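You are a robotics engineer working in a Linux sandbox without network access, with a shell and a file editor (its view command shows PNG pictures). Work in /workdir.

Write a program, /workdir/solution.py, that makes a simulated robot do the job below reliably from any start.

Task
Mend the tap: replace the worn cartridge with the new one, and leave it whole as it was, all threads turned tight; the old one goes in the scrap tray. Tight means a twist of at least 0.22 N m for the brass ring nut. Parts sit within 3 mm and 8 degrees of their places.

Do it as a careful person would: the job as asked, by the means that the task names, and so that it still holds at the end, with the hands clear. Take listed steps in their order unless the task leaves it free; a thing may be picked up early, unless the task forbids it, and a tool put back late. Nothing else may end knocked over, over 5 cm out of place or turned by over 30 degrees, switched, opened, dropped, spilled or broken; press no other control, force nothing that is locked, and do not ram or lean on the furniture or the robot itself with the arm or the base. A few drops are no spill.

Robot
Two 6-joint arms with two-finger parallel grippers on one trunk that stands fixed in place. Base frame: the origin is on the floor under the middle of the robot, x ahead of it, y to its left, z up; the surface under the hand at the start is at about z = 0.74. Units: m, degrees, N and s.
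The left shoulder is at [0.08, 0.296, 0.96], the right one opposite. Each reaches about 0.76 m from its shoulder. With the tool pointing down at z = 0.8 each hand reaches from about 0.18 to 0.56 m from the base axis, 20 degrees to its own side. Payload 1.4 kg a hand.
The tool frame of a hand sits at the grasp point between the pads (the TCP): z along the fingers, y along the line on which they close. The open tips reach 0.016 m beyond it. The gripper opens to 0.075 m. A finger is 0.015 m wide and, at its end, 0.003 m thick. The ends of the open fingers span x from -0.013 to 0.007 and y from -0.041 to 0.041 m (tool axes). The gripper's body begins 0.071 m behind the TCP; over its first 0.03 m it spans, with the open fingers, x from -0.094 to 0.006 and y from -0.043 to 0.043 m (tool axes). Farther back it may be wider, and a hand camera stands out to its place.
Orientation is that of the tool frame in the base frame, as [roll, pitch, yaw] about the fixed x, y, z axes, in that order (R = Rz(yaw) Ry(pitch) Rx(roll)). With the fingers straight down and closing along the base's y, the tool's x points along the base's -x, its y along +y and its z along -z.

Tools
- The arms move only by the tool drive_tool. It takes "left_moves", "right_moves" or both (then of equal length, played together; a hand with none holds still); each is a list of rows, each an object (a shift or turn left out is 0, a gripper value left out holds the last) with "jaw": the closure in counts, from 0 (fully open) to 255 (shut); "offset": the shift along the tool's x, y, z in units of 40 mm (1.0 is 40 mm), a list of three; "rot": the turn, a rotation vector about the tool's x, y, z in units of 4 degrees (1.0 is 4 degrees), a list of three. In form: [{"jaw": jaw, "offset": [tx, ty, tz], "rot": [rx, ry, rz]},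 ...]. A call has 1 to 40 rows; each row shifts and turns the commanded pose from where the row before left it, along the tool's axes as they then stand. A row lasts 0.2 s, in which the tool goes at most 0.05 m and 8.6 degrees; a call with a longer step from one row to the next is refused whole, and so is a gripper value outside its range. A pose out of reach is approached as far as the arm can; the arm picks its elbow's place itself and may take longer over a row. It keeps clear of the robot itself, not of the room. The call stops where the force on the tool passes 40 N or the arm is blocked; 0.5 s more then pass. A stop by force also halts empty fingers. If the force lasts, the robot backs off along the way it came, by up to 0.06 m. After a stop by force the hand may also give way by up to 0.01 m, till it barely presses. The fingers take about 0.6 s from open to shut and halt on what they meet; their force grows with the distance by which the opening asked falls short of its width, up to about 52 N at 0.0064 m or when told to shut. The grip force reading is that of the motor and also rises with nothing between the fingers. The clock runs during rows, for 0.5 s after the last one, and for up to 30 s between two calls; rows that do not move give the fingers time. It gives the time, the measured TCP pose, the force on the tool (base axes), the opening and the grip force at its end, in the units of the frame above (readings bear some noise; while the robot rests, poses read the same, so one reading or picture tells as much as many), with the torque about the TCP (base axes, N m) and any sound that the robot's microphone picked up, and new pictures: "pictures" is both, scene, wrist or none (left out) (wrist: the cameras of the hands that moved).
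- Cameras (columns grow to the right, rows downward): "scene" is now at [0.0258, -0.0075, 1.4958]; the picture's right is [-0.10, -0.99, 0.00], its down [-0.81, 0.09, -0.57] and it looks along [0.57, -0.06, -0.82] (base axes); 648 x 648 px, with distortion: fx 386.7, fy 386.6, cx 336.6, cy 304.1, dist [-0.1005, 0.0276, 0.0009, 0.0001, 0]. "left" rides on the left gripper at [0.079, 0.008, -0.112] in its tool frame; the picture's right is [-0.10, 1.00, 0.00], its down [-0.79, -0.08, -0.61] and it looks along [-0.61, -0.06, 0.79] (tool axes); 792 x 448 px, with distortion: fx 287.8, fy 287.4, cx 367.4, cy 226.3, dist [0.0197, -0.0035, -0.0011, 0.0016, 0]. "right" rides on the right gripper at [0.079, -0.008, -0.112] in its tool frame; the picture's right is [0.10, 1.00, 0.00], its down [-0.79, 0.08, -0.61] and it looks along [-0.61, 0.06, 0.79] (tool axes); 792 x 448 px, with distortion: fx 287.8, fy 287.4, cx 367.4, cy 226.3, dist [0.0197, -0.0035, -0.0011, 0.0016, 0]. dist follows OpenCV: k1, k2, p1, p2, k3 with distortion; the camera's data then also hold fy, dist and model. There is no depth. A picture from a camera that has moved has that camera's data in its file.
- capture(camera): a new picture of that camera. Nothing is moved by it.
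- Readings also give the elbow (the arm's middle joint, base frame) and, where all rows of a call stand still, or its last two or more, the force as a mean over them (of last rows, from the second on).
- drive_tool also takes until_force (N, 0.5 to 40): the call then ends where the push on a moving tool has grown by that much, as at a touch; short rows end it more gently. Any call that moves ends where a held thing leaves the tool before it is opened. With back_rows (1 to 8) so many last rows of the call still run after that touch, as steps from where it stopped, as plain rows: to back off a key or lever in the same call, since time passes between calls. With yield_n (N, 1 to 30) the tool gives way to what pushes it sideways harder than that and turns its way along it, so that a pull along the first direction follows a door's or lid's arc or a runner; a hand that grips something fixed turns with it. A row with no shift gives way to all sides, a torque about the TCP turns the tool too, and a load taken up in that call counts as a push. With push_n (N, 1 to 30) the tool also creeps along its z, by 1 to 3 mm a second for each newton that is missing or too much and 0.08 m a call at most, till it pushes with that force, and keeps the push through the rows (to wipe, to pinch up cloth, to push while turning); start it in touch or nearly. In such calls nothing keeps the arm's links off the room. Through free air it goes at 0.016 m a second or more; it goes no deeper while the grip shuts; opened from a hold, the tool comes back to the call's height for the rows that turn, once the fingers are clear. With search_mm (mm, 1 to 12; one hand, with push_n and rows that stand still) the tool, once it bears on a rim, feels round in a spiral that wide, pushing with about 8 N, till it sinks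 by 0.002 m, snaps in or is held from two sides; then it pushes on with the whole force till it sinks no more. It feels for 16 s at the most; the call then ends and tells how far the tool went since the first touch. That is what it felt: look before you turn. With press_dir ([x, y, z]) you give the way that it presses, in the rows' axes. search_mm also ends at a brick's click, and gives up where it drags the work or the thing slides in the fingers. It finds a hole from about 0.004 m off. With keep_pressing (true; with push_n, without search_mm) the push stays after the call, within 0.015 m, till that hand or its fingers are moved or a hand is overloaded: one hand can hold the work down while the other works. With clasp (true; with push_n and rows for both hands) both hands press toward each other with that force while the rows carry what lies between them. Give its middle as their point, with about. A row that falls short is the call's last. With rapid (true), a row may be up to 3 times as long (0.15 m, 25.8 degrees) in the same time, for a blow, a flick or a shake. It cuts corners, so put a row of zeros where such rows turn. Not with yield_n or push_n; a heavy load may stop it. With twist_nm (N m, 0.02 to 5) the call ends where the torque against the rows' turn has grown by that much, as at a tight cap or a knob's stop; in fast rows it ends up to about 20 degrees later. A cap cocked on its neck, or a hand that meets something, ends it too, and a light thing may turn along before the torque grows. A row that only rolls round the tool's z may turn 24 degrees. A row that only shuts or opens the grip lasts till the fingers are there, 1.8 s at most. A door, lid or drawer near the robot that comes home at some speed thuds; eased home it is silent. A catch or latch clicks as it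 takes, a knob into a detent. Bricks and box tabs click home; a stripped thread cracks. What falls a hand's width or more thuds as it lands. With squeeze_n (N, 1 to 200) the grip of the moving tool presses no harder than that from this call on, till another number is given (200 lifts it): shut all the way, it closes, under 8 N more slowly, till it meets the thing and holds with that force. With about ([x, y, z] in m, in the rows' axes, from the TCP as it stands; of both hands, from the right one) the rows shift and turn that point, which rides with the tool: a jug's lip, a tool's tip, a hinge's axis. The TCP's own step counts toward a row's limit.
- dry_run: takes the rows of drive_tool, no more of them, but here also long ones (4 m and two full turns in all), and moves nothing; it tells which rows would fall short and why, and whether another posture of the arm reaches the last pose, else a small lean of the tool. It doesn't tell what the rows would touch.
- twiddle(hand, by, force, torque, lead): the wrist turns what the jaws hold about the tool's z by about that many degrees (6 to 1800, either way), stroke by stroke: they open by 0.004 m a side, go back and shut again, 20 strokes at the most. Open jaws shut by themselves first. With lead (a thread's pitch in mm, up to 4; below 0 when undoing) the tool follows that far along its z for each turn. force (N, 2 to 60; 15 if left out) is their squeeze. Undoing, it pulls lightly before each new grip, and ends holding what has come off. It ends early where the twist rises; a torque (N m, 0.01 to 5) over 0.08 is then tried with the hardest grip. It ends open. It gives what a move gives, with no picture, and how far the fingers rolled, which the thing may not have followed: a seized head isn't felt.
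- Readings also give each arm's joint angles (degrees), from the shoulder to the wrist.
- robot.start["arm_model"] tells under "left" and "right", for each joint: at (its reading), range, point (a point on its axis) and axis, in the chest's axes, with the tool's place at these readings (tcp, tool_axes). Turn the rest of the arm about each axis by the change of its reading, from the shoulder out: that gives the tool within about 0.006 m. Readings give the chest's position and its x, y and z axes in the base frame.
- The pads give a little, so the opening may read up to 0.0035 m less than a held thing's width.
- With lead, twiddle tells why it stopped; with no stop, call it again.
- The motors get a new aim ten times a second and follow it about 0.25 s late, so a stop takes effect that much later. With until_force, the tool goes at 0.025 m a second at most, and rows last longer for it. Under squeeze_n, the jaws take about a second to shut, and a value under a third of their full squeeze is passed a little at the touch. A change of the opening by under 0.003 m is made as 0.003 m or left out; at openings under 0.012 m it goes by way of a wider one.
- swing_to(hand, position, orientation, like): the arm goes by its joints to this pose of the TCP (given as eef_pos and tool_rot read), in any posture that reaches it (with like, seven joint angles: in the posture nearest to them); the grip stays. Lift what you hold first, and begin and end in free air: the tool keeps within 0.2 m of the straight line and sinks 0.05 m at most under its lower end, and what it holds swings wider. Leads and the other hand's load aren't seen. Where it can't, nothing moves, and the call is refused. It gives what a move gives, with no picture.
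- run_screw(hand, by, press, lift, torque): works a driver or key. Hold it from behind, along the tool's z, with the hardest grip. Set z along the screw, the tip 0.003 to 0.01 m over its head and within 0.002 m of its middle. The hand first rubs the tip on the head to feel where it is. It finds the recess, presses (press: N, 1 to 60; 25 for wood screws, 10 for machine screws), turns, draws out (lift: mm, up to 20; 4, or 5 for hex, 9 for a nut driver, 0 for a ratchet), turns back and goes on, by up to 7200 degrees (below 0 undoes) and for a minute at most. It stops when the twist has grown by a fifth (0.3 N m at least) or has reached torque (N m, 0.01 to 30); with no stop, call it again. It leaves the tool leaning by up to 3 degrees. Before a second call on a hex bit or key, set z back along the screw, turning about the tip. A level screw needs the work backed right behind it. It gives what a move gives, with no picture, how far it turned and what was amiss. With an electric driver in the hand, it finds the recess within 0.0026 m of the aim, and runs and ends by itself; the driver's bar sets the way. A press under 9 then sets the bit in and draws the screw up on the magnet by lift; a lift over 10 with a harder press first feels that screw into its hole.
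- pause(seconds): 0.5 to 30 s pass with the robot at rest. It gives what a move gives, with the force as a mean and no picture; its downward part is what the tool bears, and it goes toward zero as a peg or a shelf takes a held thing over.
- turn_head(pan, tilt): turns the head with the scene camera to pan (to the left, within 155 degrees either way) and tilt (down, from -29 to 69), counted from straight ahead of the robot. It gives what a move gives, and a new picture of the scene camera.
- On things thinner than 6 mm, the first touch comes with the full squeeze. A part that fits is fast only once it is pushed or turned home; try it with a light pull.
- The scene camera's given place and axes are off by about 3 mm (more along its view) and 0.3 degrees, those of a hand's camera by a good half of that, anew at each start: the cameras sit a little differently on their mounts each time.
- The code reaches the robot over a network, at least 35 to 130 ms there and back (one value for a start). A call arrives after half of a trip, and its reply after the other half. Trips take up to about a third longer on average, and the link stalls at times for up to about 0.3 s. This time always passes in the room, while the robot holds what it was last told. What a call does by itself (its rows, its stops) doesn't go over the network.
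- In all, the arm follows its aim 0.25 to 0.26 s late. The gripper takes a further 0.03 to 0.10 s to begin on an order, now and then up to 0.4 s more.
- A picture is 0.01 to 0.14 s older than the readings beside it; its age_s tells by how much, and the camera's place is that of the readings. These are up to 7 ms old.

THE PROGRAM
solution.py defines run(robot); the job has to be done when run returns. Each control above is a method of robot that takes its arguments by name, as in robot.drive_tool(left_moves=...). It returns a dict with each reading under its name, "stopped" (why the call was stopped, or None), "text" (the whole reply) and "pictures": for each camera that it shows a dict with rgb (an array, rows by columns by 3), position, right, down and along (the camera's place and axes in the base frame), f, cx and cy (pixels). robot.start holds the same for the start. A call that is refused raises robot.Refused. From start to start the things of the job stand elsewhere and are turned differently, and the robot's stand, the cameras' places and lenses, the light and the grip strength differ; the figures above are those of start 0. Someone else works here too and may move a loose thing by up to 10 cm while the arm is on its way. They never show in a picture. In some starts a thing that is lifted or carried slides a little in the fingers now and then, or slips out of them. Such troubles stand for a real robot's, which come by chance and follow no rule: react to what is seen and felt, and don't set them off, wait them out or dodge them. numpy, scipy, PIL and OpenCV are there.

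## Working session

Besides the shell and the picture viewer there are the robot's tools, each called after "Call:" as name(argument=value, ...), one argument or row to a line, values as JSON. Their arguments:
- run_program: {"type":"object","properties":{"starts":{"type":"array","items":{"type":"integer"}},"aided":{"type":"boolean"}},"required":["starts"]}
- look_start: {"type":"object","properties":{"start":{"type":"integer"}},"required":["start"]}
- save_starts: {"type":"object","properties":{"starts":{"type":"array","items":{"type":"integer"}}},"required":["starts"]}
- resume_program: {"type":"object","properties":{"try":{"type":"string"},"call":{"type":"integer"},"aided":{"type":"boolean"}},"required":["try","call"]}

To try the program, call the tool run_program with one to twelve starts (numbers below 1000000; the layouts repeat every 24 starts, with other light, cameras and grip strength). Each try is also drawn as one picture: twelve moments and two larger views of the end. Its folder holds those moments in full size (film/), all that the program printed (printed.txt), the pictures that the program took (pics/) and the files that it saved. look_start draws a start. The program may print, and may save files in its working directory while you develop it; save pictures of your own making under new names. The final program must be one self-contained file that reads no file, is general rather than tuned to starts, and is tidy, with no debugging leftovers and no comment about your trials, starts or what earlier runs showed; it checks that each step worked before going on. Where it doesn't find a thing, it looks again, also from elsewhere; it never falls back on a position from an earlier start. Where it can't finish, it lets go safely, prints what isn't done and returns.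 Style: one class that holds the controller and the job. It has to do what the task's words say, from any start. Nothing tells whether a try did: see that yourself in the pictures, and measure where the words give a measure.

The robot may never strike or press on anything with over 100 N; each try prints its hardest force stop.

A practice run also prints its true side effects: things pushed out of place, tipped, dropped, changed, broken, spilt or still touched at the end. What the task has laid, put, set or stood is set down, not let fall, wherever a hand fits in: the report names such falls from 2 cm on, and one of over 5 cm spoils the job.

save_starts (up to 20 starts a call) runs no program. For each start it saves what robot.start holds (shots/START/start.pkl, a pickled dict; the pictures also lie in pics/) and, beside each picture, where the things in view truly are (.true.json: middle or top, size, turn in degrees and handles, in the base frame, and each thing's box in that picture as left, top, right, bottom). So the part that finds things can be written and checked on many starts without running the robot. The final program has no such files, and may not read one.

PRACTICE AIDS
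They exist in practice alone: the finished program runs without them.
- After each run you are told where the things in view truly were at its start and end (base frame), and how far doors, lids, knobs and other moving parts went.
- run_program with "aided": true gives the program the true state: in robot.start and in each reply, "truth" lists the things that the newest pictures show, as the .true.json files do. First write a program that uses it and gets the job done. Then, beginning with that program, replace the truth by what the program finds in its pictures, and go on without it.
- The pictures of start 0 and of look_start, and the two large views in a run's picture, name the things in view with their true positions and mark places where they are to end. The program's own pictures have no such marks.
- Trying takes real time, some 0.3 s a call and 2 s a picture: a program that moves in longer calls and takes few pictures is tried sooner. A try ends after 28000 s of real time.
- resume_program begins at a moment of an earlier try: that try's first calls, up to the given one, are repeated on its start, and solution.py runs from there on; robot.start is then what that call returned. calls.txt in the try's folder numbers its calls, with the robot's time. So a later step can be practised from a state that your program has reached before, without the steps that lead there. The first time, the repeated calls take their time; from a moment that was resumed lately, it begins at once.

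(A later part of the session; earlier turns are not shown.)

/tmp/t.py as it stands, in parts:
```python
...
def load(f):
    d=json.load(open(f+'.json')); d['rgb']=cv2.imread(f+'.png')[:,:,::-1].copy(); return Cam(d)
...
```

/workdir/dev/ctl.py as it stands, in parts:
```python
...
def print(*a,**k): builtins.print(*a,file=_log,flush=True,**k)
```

```bash
cd /workdir; python3 - <<'E'
import pickle,numpy as np
np.set_printoptions(precision=2,suppress=True,linewidth=200)
rec=pickle.load(open('runs/019_start3/rec.pkl','rb')); p0=np.array(rec[0][2])
for c,q,p,r,j,y in rec: print('%5.2f %5.2f'%(c[0],c[1]),'|',' '.join('%5.2f'%v for v in q),'|',*((np.array(p)-p0)*1e3).round(1),'|',*r,'|',*np.array(j)[[0,1,3,4,5,6]],'|',*([] if y is None else ((y-p0)*1e3).round(1)))
E
```

```text
 0.08  0.00 |  0.31  0.91 -0.37  0.43  0.48 -0.33 | 0.0 0.0 0.0 | -178.8 4.4 -178.3 | 6.2 30.9 78.6 66.0 89.4 7.9 | -2.6 0.8 -3.4
 0.16  0.00 |  0.36  0.67  0.08  0.32  0.48 -0.18 | -1.5 -0.3 -0.3 | -178.8 4.3 -178.2 | 6.3 30.6 79.3 65.7 89.4 8.0 | -4.1 -0.7 -3.6
 0.24  0.00 |  0.36  0.67  0.09  0.32  0.48 -0.18 | -1.5 -0.3 -0.3 | -178.8 4.3 -178.2 | 6.3 30.5 79.3 65.7 89.4 8.0 | -4.2 -0.6 -3.6
 0.32  0.00 |  0.34  0.54  0.18  0.22  0.29 -0.20 | -1.5 -0.7 0.1 | -178.6 4.4 -178.2 | 6.2 30.5 79.3 65.7 89.2 8.0 | -4.1 -0.8 -3.4
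 0.40  0.00 |  0.37  0.53  0.25  0.17  0.29 -0.17 | -1.6 -0.9 -0.1 | -178.6 4.4 -178.2 | 6.3 30.5 79.3 65.7 89.2 8.0 | -4.0 -0.5 -3.4
 0.48  0.00 |  0.39  0.53  0.22  0.19  0.29 -0.25 | -1.6 -1.0 0.0 | -178.6 4.4 -178.3 | 6.3 30.5 79.3 65.7 89.2 8.0 | -4.1 -0.3 -3.3
 0.56  0.00 |  0.41  0.56  0.16  0.23  0.29 -0.24 | -1.5 -1.1 0.1 | -178.6 4.4 -178.3 | 6.3 30.5 79.3 65.7 89.2 8.0 | -4.1 -0.2 -3.4
 0.64  0.00 |  0.41  0.56  0.16  0.23  0.29 -0.24 | -1.5 -1.1 0.1 | -178.6 4.4 -178.3 | 6.3 30.4 79.3 65.7 89.2 8.0 | -4.2 -0.2 -3.4
 0.72  0.00 |  0.66  0.52  0.35  0.20  0.38 -0.18 | -2.4 -2.5 -0.4 | -178.7 4.3 -178.5 | 6.5 30.5 79.4 65.7 89.3 8.0 | -4.7 -0.4 -3.6
 0.80  0.00 |  0.62  0.44  0.41  0.10  0.30 -0.12 | -2.2 -2.5 -0.2 | -178.6 4.4 -178.4 | 6.5 30.4 79.4 65.6 89.3 8.0 | -4.5 -0.8 -3.5
 0.88  0.00 |  0.68  0.45  0.37  0.13  0.29 -0.16 | -2.2 -2.9 -0.1 | -178.6 4.4 -178.5 | 6.6 30.4 79.4 65.6 89.3 8.1 | -4.4 -0.8 -3.5
 0.96  0.00 |  0.70  0.43  0.40  0.11  0.30 -0.15 | -2.3 -3.0 -0.1 | -178.6 4.4 -178.5 | 6.6 30.4 79.4 65.7 89.3 8.1 | -4.5 -0.9 -3.4
 1.04  0.00 |  0.79  0.54  0.29  0.22  0.27 -0.25 | -2.4 -3.6 -0.3 | -178.6 4.3 -178.7 | 6.7 30.5 79.4 65.7 89.3 8.0 | -4.2 -1.1 -3.3
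 1.12  0.00 |  0.83  0.51  0.26  0.18  0.29 -0.21 | -2.1 -3.9 0.0 | -178.6 4.4 -178.7 | 6.7 30.4 79.4 65.7 89.2 8.0 | -3.9 -1.6 -3.0
 1.20  0.00 |  0.85  0.49  0.29  0.17  0.29 -0.19 | -2.2 -4.0 0.0 | -178.6 4.4 -178.7 | 6.8 30.4 79.4 65.7 89.2 8.0 | -4.2 -1.2 -3.2
 1.28  0.00 |  1.05  0.50  0.22  0.22  0.29 -0.20 | -2.3 -5.3 0.2 | -178.6 4.4 -178.9 | 7.0 30.4 79.3 65.7 89.2 8.1 | -4.2 -2.9 -2.9
 1.20  0.00 |  1.03  0.50  0.21  0.24  0.29 -0.21 | -2.3 -5.2 0.3 | -178.6 4.4 -178.9 | 6.9 30.4 79.3 65.7 89.2 8.0 | -4.2 -2.9 -2.9
 1.12  0.00 |  1.03  0.50  0.21  0.24  0.29 -0.21 | -2.3 -5.2 0.3 | -178.6 4.4 -178.9 | 6.9 30.4 79.3 65.7 89.2 8.0 | -4.4 -2.8 -3.1
 1.04  0.00 |  0.97  0.50  0.18  0.27  0.29 -0.18 | -2.2 -4.8 0.4 | -178.6 4.4 -178.8 | 6.9 30.4 79.3 65.7 89.2 8.0 | -4.2 -3.2 -2.9
 0.96  0.00 |  0.92  0.52  0.17  0.25  0.29 -0.22 | -2.1 -4.5 0.3 | -178.6 4.4 -178.8 | 6.8 30.4 79.3 65.7 89.2 8.0 | -4.0 -3.0 -3.0
 0.88  0.00 |  0.86  0.45  0.23  0.17  0.31 -0.18 | -1.9 -4.1 0.5 | -178.6 4.5 -178.7 | 6.8 30.4 79.3 65.7 89.3 8.0 | -3.8 -2.5 -2.8
 0.80  0.00 |  0.86  0.43  0.28  0.14  0.31 -0.18 | -2.0 -4.1 0.4 | -178.6 4.5 -178.7 | 6.8 30.4 79.3 65.7 89.3 8.0 | -4.0 -2.7 -2.9
 0.72  0.00 |  0.76  0.47  0.15  0.23  0.30 -0.28 | -1.7 -3.4 0.7 | -178.6 4.5 -178.7 | 6.7 30.4 79.3 65.7 89.2 8.0 | -3.8 -2.6 -2.8
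 0.64  0.00 |  0.76  0.49  0.11  0.24  0.30 -0.28 | -1.6 -3.4 0.7 | -178.6 4.5 -178.7 | 6.7 30.4 79.3 65.7 89.3 8.0 | -3.7 -2.2 -2.7
 0.56  0.00 |  0.70  0.52  0.03  0.30  0.31 -0.14 | -1.4 -3.1 0.9 | -178.6 4.5 -178.5 | 6.6 30.4 79.3 65.7 89.3 8.1 | -3.5 -2.6 -2.4
 0.48  0.00 |  0.70  0.50  0.08  0.27  0.31 -0.14 | -1.5 -3.1 0.8 | -178.6 4.5 -178.5 | 6.6 30.4 79.3 65.7 89.3 8.1 | -3.4 -2.5 -2.5
 0.40  0.00 |  0.69  0.52  0.03  0.30  0.31 -0.16 | -1.4 -3.0 0.9 | -178.6 4.5 -178.5 | 6.6 30.4 79.3 65.7 89.3 8.1 | -3.4 -2.7 -2.4
 0.32  0.00 |  0.61  0.53  0.08  0.24  0.31 -0.13 | -1.3 -2.5 0.6 | -178.6 4.5 -178.4 | 6.5 30.4 79.3 65.6 89.3 8.1 | -3.7 -2.2 -2.6
 0.24  0.00 |  0.54  0.46  0.11  0.27  0.31 -0.20 | -1.5 -2.0 0.9 | -178.6 4.5 -178.4 | 6.4 30.4 79.3 65.7 89.3 8.1 | -3.9 -2.1 -2.4
 0.16  0.00 |  0.54  0.51  0.02  0.32  0.30 -0.20 | -1.3 -2.0 1.0 | -178.6 4.5 -178.4 | 6.4 30.4 79.3 65.7 89.3 8.0 | -3.8 -2.1 -2.2
 0.08  0.00 |  0.36  0.42  0.21  0.12  0.32 -0.18 | -1.1 -0.8 0.7 | -178.6 4.6 -178.2 | 6.3 30.4 79.2 65.6 89.3 8.1 | -3.8 -0.9 -2.7
 0.00  0.00 |  0.28  0.43  0.20  0.12  0.32 -0.16 | -1.0 -0.3 0.7 | -178.6 4.6 -178.1 | 6.2 30.4 79.2 65.7 89.3 8.1 | -3.7 -0.5 -2.6
-0.08  0.00 |  0.30  0.43  0.17  0.14  0.32 -0.15 | -1.0 -0.4 0.8 | -178.6 4.6 -178.1 | 6.2 30.4 79.2 65.7 89.3 8.1 | -3.5 -0.5 -2.6
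-0.16  0.00 |  0.23  0.42  0.17  0.16  0.32 -0.22 | -1.0 0.1 0.9 | -178.6 4.6 -178.1 | 6.1 30.4 79.2 65.7 89.3 8.0 | -3.7 -0.3 -2.3
-0.24  0.00 |  0.08  0.41  0.20  0.13  0.31 -0.26 | -0.9 1.1 0.8 | -178.6 4.6 -178.0 | 6.0 30.4 79.2 65.7 89.3 8.0 | -3.3 1.3 -2.6
-0.32  0.00 |  0.02  0.42  0.17  0.16  0.32 -0.23 | -0.8 1.5 0.9 | -178.6 4.6 -177.9 | 5.9 30.4 79.2 65.7 89.3 8.1 | -3.1 1.6 -2.4
-0.32  0.12 |  0.03  0.39  0.19  0.08  0.34 -0.12 | -0.5 1.4 1.0 | -178.6 4.7 -177.8 | 5.9 30.3 79.2 65.6 89.3 8.1 |
-0.32  0.24 | -0.03  0.42  0.26 -0.02  0.34 -0.18 | -0.4 1.8 0.5 | -178.6 4.7 -177.8 | 5.9 30.4 79.3 65.5 89.3 8.1 |
-0.32  0.36 | -0.08  0.44  0.65 -0.24  0.31 -0.12 | -1.3 2.1 -1.3 | -178.6 4.5 -177.7 | 5.9 30.4 79.7 65.3 89.3 8.1 |
-0.32  0.48 | -0.08  0.43  0.63 -0.32  0.33 -0.12 | -0.9 2.1 -1.2 | -178.6 4.6 -177.7 | 5.9 30.4 79.7 65.2 89.3 8.1 |
-0.32  0.60 | -0.08  0.43  0.65 -0.34  0.33 -0.12 | -0.9 2.1 -1.3 | -178.6 4.6 -177.7 | 5.8 30.4 79.7 65.2 89.3 8.1 |
-0.32  0.72 | -0.10  0.51  1.21 -0.67  0.27 -0.24 | -2.2 2.3 -4.1 | -178.6 4.3 -177.8 | 5.8 30.4 80.3 64.8 89.3 8.0 |
-0.32  0.84 | -0.10  0.45  1.30 -0.90  0.30 -0.24 | -1.6 2.3 -4.2 | -178.6 4.5 -177.8 | 5.8 30.4 80.3 64.7 89.3 8.0 |
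-0.32  0.96 | -0.13  0.49  1.61 -1.16  0.29 -0.17 | -2.0 2.5 -5.8 | -178.6 4.4 -177.7 | 5.8 30.4 80.7 64.4 89.3 8.0 |
-0.32  1.08 | -0.09  0.59  1.57 -0.89  0.35 -0.23 | -3.0 2.5 -6.1 | -178.7 4.1 -177.8 | 5.8 30.5 80.7 64.5 89.3 8.0 |
-0.32  1.20 | -0.07  0.56  1.58 -0.97  0.36 -0.21 | -2.7 2.4 -6.0 | -178.7 4.2 -177.8 | 5.8 30.5 80.7 64.5 89.3 8.0 |
-0.32  1.32 | -0.11  0.54  1.67 -1.27  0.29 -0.25 | -1.9 2.4 -6.4 | -178.6 4.4 -177.8 | 5.8 30.5 80.7 64.3 89.3 8.0 |
-0.32  1.44 | -0.11  0.54  1.67 -1.27  0.29 -0.25 | -1.9 2.4 -6.4 | -178.6 4.4 -177.8 | 5.8 30.5 80.7 64.3 89.3 8.0 |
-0.32  1.56 | -0.09  0.91  1.84 -1.39  0.33 -0.22 | -2.5 2.4 -9.4 | -178.7 4.0 -177.8 | 5.8 30.8 81.0 64.1 89.3 8.0 |
-0.32  1.68 | -0.07  0.88  1.87 -1.49  0.35 -0.21 | -2.2 2.3 -9.4 | -178.7 4.1 -177.8 | 5.8 30.8 80.9 64.0 89.3 8.0 |
-0.32  1.80 | -0.08  0.92  1.82 -1.58  0.37 -0.12 | -1.6 2.3 -9.5 | -178.7 4.2 -177.7 | 5.8 30.9 81.0 63.9 89.3 8.0 |
-0.32  1.92 | -0.10  1.11  2.11 -1.76  0.32 -0.14 | -2.4 2.4 -11.9 | -178.7 3.9 -177.7 | 5.8 31.0 81.2 63.7 89.3 8.0 |
-0.32  1.80 | -0.11  1.06  2.16 -1.77  0.32 -0.15 | -2.6 2.5 -11.8 | -178.7 3.9 -177.7 | 5.8 31.0 81.2 63.8 89.3 8.0 |
-0.32  1.68 | -0.12  1.23  2.10 -1.56  0.38 -0.15 | -3.3 2.8 -12.5 | -178.8 3.6 -177.7 | 5.8 31.1 81.2 63.9 89.3 8.0 |
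-0.32  1.56 | -0.11  1.24  1.66 -1.44  0.32 -0.15 | -1.7 2.4 -10.8 | -178.7 3.9 -177.7 | 5.8 31.1 80.8 64.0 89.3 8.0 |
-0.32  1.44 | -0.12  1.24  1.67 -1.35  0.31 -0.16 | -2.1 2.5 -10.8 | -178.7 3.8 -177.7 | 5.8 31.1 80.8 64.1 89.3 8.0 |
-0.32  1.32 | -0.12  1.21  1.68 -1.34  0.31 -0.16 | -2.2 2.5 -10.7 | -178.7 3.8 -177.7 | 5.8 31.1 80.8 64.1 89.3 8.0 |
-0.32  1.20 | -0.14  1.19  1.38 -0.92  0.29 -0.17 | -2.5 2.6 -9.2 | -178.7 3.7 -177.7 | 5.8 31.1 80.5 64.5 89.3 8.0 |
-0.32  1.08 | -0.15  1.18  1.04 -0.67  0.31 -0.19 | -1.9 2.7 -7.7 | -178.7 3.8 -177.7 | 5.8 31.1 80.1 64.8 89.3 8.0 |
-0.32  0.96 | -0.15  1.21  0.88 -0.63  0.33 -0.09 | -1.3 2.6 -7.2 | -178.7 3.9 -177.6 | 5.8 31.1 80.0 64.8 89.3 8.1 |
-0.32  0.84 | -0.14  1.16  0.95 -0.66  0.32 -0.18 | -1.5 2.6 -7.2 | -178.7 3.9 -177.7 | 5.8 31.1 80.0 64.8 89.3 8.1 |
-0.32  0.72 | -0.18  1.18  0.93 -0.56  0.31 -0.11 | -1.8 2.8 -7.2 | -178.7 3.8 -177.6 | 5.7 31.1 80.0 64.9 89.3 8.1 |
-0.32  0.60 | -0.06  1.14  0.86 -0.44  0.31 -0.09 | -2.0 2.0 -6.6 | -178.7 3.8 -177.7 | 5.8 31.1 79.9 65.1 89.3 8.1 |
-0.32  0.48 | -0.05  1.06  0.70 -0.21  0.31 -0.18 | -2.2 2.0 -5.4 | -178.7 3.8 -177.8 | 5.9 31.0 79.7 65.3 89.2 8.1 |
-0.32  0.36 | -0.19  1.16  0.54 -0.05  0.29 -0.22 | -2.1 2.9 -5.3 | -178.7 3.7 -177.7 | 5.8 31.0 79.7 65.3 89.3 8.1 |
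-0.32  0.24 | -0.13  1.12  0.56 -0.03  0.29 -0.16 | -2.3 2.5 -5.1 | -178.7 3.7 -177.7 | 5.8 31.0 79.7 65.4 89.3 8.1 |
-0.32  0.12 | -0.13  1.17  0.06  0.22  0.32 -0.17 | -1.0 2.5 -3.4 | -178.7 3.9 -177.7 | 5.8 31.0 79.3 65.6 89.3 8.1 |
-0.32  0.00 | -0.15  1.15 -0.08  0.39  0.32 -0.18 | -1.0 2.6 -2.6 | -178.7 3.9 -177.7 | 5.8 31.0 79.1 65.8 89.3 8.1 |
```

```bash
cd /workdir; cat > /tmp/a.py <<'E'
import numpy as np,cv2,glob
def chroma(f):
    x=cv2.imread(f)[...,::-1].astype('f4'); b=cv2.GaussianBlur(x,(0,0),0.8)+4
    c=np.log(b[...,::2]/b[...,1:2]); g=-c.max(-1); Y=b.mean(-1); g[Y<35]=-1
    m=g>0.6*np.percentile(g,93); return c,np.median(c[m],0),Y,np.median(Y[m]),m.mean()
T=[]
for s in range(24):
    row=[]
    for cam in ('scene','left','right'):
        c,t,Y,Yt,fr=chroma(f'shots/{s}/pics/000_{cam}.png') if glob.glob(f'shots/{s}/pics/000_{cam}.png') else chroma(glob.glob(f'shots/{s}/pics/*{cam}.png')[0])
        fing=np.median(c[380:440,300:440].reshape(-1,2),0) if cam!='scene' else np.median(c[Y>np.percentile(Y,97)],0)
        row.append('%5.2f %5.2f Y%3d %.2f n(%5.2f %5.2f)'%(*t,Yt,fr,*(fing-t)))
    if s%2==0: print(s,' | '.join(row))
fs=['runs/014_start6/pics/070_left.png','runs/011_start4/pics/344_left.png','runs/011_start4/pics/391_left.png','runs/011_start4/pics/323_left.png','shots/0/pics/000_scene.png','shots/7/pics/000_scene.png']+[sorted(glob.glob(f'runs/008_start{s}/pics/*left.png'))[3] for s in (3,5,8,17,20)]+['shots/13/pics/000_scene.png']
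ims=[]
for f in fs:
    c,t,Y,Yt,_=chroma(f); c=(c-t).reshape(-1,2); rgb=cv2.imread(f).reshape(-1,3)
    im=np.zeros((400,400,3),'u1'); u=np.clip(((c[:,0]+1.4)*100).astype(int),0,399); v=np.clip(((1.6-c[:,1])*100).astype(int),0,399)
    H=np.zeros((400,400)); np.add.at(H,(v,u),1); im[v,u]=np.clip(rgb*(200/np.maximum(rgb.max(1,keepdims=True),1)),0,255); im=(im*np.clip(np.log1p(H)/4+0.25,0,1.25)[...,None]).clip(0,255).astype('u1')
    for k in np.arange(-1,2.6,0.5): im[::5,int((k+1.4)*100)]=90
    for k in np.arange(-2,1.6,0.5): im[int((1.6-k)*100),::5]=90
    im[160,135:146]=255; im[155:166,140]=255
    cv2.putText(im,f[-32:-4],(2,12),0,0.4,(0,255,255)); ims.append(im)
cv2.imwrite('/tmp/m.png',np.vstack([np.hstack(ims[i:i+4]) for i in (0,4,8)]))
E
python3 /tmp/a.py
```

```text
0 -0.17 -0.17 Y128 0.21 n( 0.17  0.17) | -0.17 -0.17 Y137 0.48 n( 0.19  0.16) | -0.10 -0.20 Y132 0.58 n( 0.20  0.15)
2 -0.23 -0.17 Y 79 0.18 n( 0.22  0.14) | -0.23 -0.15 Y110 0.30 n( 0.20  0.16) | -0.19 -0.18 Y 92 0.58 n( 0.19  0.16)
4 -0.21 -0.18 Y 96 0.24 n( 0.20  0.17) | -0.21 -0.19 Y104 0.47 n( 0.20  0.16) | -0.18 -0.20 Y111 0.60 n( 0.20  0.16)
6 -0.17 -0.20 Y113 0.18 n( 0.17  0.18) | -0.15 -0.21 Y116 0.51 n( 0.18  0.15) | -0.16 -0.20 Y122 0.58 n( 0.18  0.16)
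8 -0.14 -0.22 Y111 0.18 n( 0.16  0.20) | -0.16 -0.21 Y132 0.48 n( 0.17  0.15) | -0.10 -0.24 Y127 0.60 n( 0.19  0.16)
10 -0.12 -0.21 Y120 0.12 n( 0.13  0.18) | -0.13 -0.21 Y122 0.46 n( 0.17  0.16) | -0.16 -0.21 Y131 0.59 n( 0.18  0.15)
12 -0.23 -0.13 Y 93 0.17 n( 0.23  0.13) | -0.31 -0.09 Y112 0.51 n( 0.18  0.16) | -0.22 -0.15 Y102 0.65 n( 0.19  0.15)
14 -0.17 -0.24 Y 88 0.21 n( 0.20  0.17) | -0.23 -0.23 Y 97 0.34 n( 0.19  0.16) | -0.20 -0.20 Y113 0.67 n( 0.19  0.16)
16 -0.24 -0.19 Y 78 0.14 n( 0.20  0.17) | -0.19 -0.22 Y101 0.50 n( 0.19  0.16) | -0.21 -0.21 Y107 0.55 n( 0.20  0.16)
18 -0.20 -0.22 Y106 0.19 n( 0.20  0.20) | -0.14 -0.23 Y122 0.50 n( 0.17  0.17) | -0.18 -0.23 Y104 0.55 n( 0.19  0.17)
20 -0.20 -0.16 Y 88 0.15 n( 0.20  0.14) | -0.18 -0.18 Y114 0.45 n( 0.18  0.16) | -0.17 -0.18 Y 92 0.66 n( 0.19  0.16)
22 -0.13 -0.25 Y 92 0.19 n( 0.19  0.17) | -0.16 -0.22 Y104 0.29 n( 0.20  0.16) | -0.15 -0.23 Y106 0.62 n( 0.19  0.16)
```

View /tmp/m.png

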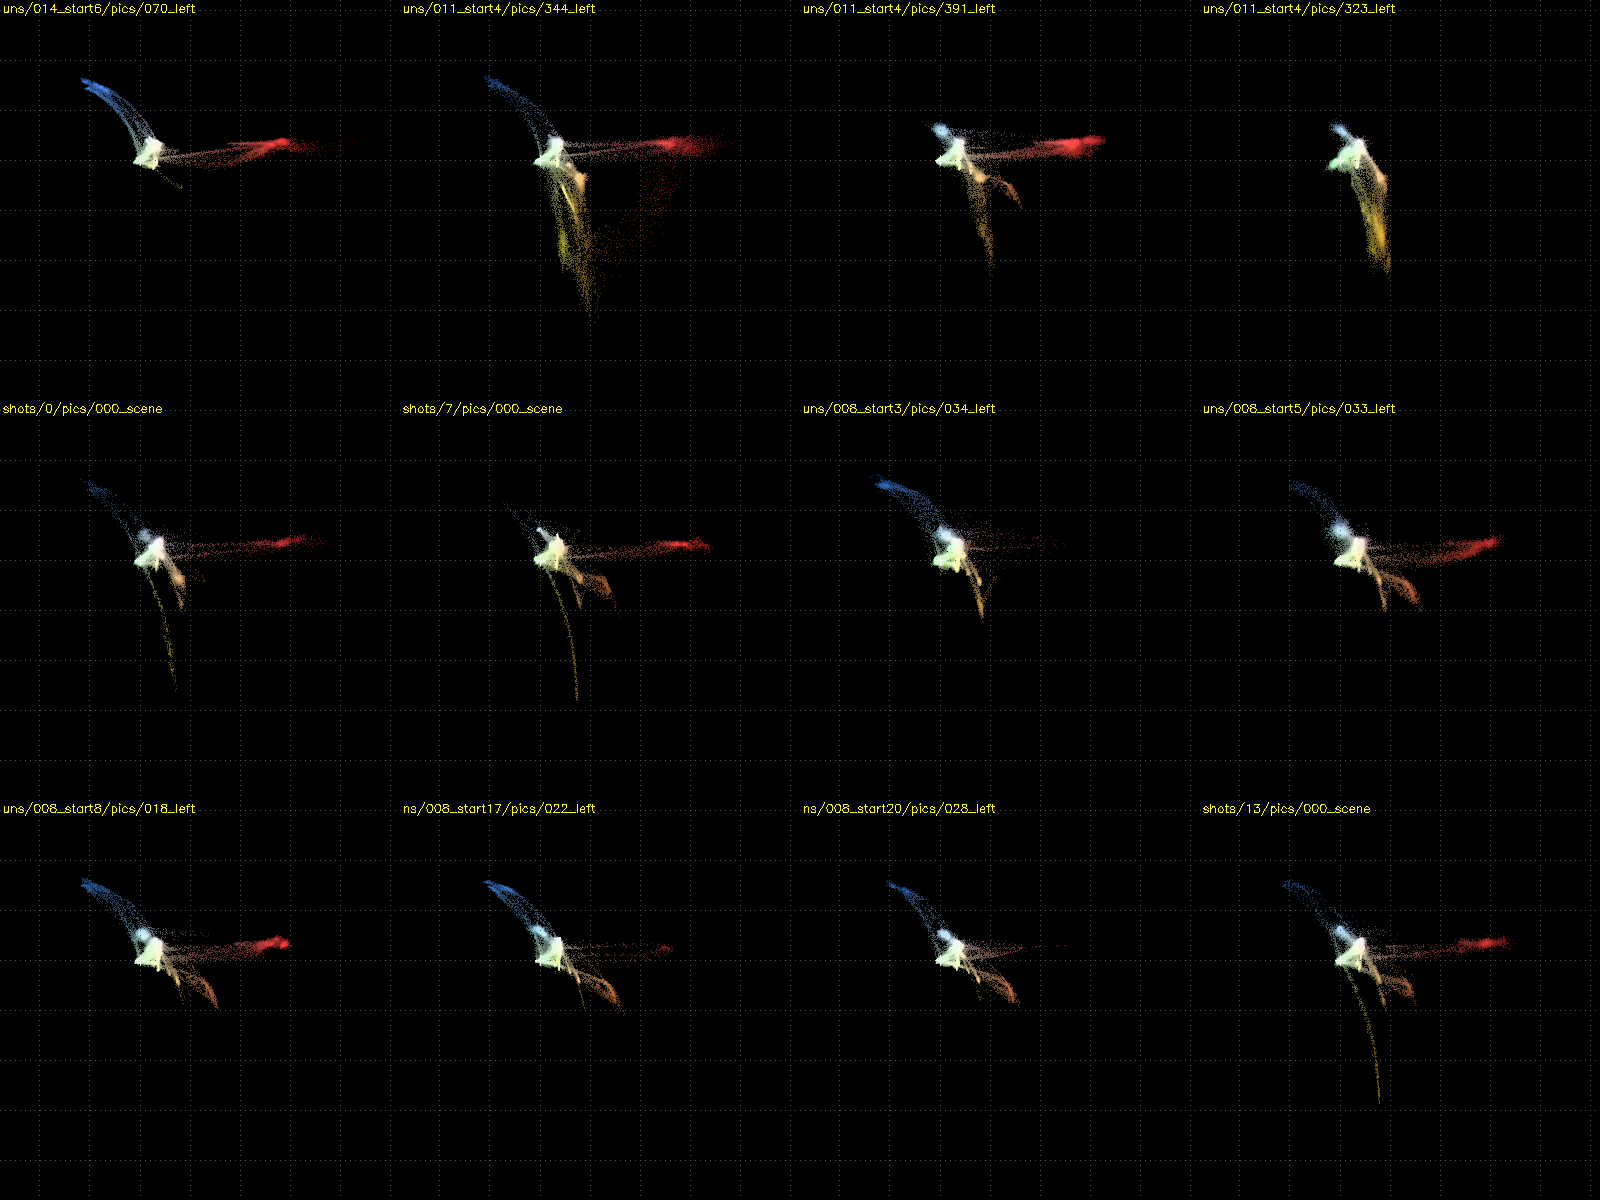

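```bash
cd /workdir; ls; ls dev; ls runs; cat dev/cam.py dev/kin.py dev/mk.sh dev/lg.sh
```

```text
dev
pics
runs
shots
solution.py
start0
base.py
cam.py
ctl.py
e1.py
e10.py
e11.py
e12.py
e13.py
e14.py
e2.py
e3.py
e4.py
e5.py
e6.py
e7.py
e8.py
e9.py
ex.py
kin.py
lg.sh
mk.sh
mont.py
plot.py
trk.py
003_start3
004_start4
005_start4
006_start4
007_start3
007_start4
007_start5
008_start17
008_start20
008_start3
008_start5
008_start8
009_start4
010_start4
011_start4
012_start4
013_start4
014_start6
015_start4
016_start4
017_start4
018_start3
019_start3
import json
class Cam:
    def __init__(s,d):
        s.rgb=d.get('rgb'); s.p=np.array(d['position'],float)
        s.R=Rot.from_matrix(np.array([d['right'],d['down'],d['along']],float).T).as_matrix()
        s.K=np.array([[d['f'],0,d['cx']],[0,d.get('fy',d['f']),d['cy']],[0,0,1.]]); s.dist=np.array(d['dist'],float)
    def proj(s,X):
        X=np.asarray(X,float); c=(X.reshape(-1,3)-s.p)@s.R
        x=c[:,0]/c[:,2]; y=c[:,1]/c[:,2]; r2=x*x+y*y; k1,k2,p1,p2,k3=s.dist
        g=1+r2*(k1+r2*(k2+r2*k3))
        u=x*g+2*p1*x*y+p2*(r2+2*x*x); v=y*g+p1*(r2+2*y*y)+2*p2*x*y
        return np.stack([u*s.K[0,0]+s.K[0,2],v*s.K[1,1]+s.K[1,2]],-1).reshape(X.shape[:-1]+(2,))
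    def ray(s,uv):
        n=cv2.undistortPoints(np.asarray(uv,float).reshape(-1,1,2),s.K,s.dist).reshape(-1,2)
        return np.c_[n,np.ones(len(n))]@s.R.T
    def hit(s,uv,z):
        d=s.ray(uv); return s.p+d*((z-s.p[2])/d[:,2:3])
def load(f):
    d=json.load(open(f+'.json')); d['rgb']=cv2.imread(f+'.png')[:,:,::-1].copy(); return Cam(d)
class Kin:
    IDX=[0,1,3,4,5,6]
    def __init__(s, m, chest):
        s.at=np.array(m['at'])[s.IDX]; s.rng=np.array(m['range'])[s.IDX]
        s.pt=np.array(m['point'])[s.IDX]+chest
        s.ax=np.array(m['axis'])[s.IDX]; s.ax/=np.linalg.norm(s.ax,axis=1)[:,None]
        s.tcp=np.array(m['tcp'])+chest
        s.R=Rot.from_matrix(np.array(m['tool_axes']).T).as_matrix()
    def fk(s,q):
        R=np.eye(3); t=np.zeros(3); P=[];A=[]
        for i in range(6):
            P.append(R@s.pt[i]+t); A.append(R@s.ax[i])
            Ri=Rot.from_rotvec(s.ax[i]*np.radians(q[i]-s.at[i])).as_matrix()
            t=t+R@(s.pt[i]-Ri@s.pt[i]); R=R@Ri
        p=R@s.tcp+t; P=np.array(P);A=np.array(A)
        J=np.vstack([np.cross(A,p-P).T,A.T])
        return p,R@s.R,J
    def ik(s,p,R,q0=None):
        q=np.array(s.at if q0 is None else q0,float)
        for i in range(60):
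            pp,RR,J=s.fk(q)
            e=np.r_[p-pp,Rot.from_matrix(R@RR.T).as_rotvec()]
            if np.abs(e).max()<1e-5: break
            dq=np.linalg.solve(J.T@J+1e-5*np.eye(6),J.T@e)
            dq*=min(1,0.3/np.abs(dq).max())
            q=q+np.degrees(dq); q[2]=max(q[2],12)
        return q,np.abs(e).max()
#!/bin/bash
cd /workdir/dev; cat "$@" > ../solution.py
#!/bin/bash
# latest log
d=$(ls -d /workdir/runs/* | tail -1); echo $d; sed 's/  */ /g; s/\[ /[/g; s/ \]/]/g' $d/log.txt | cut -c1-220
```

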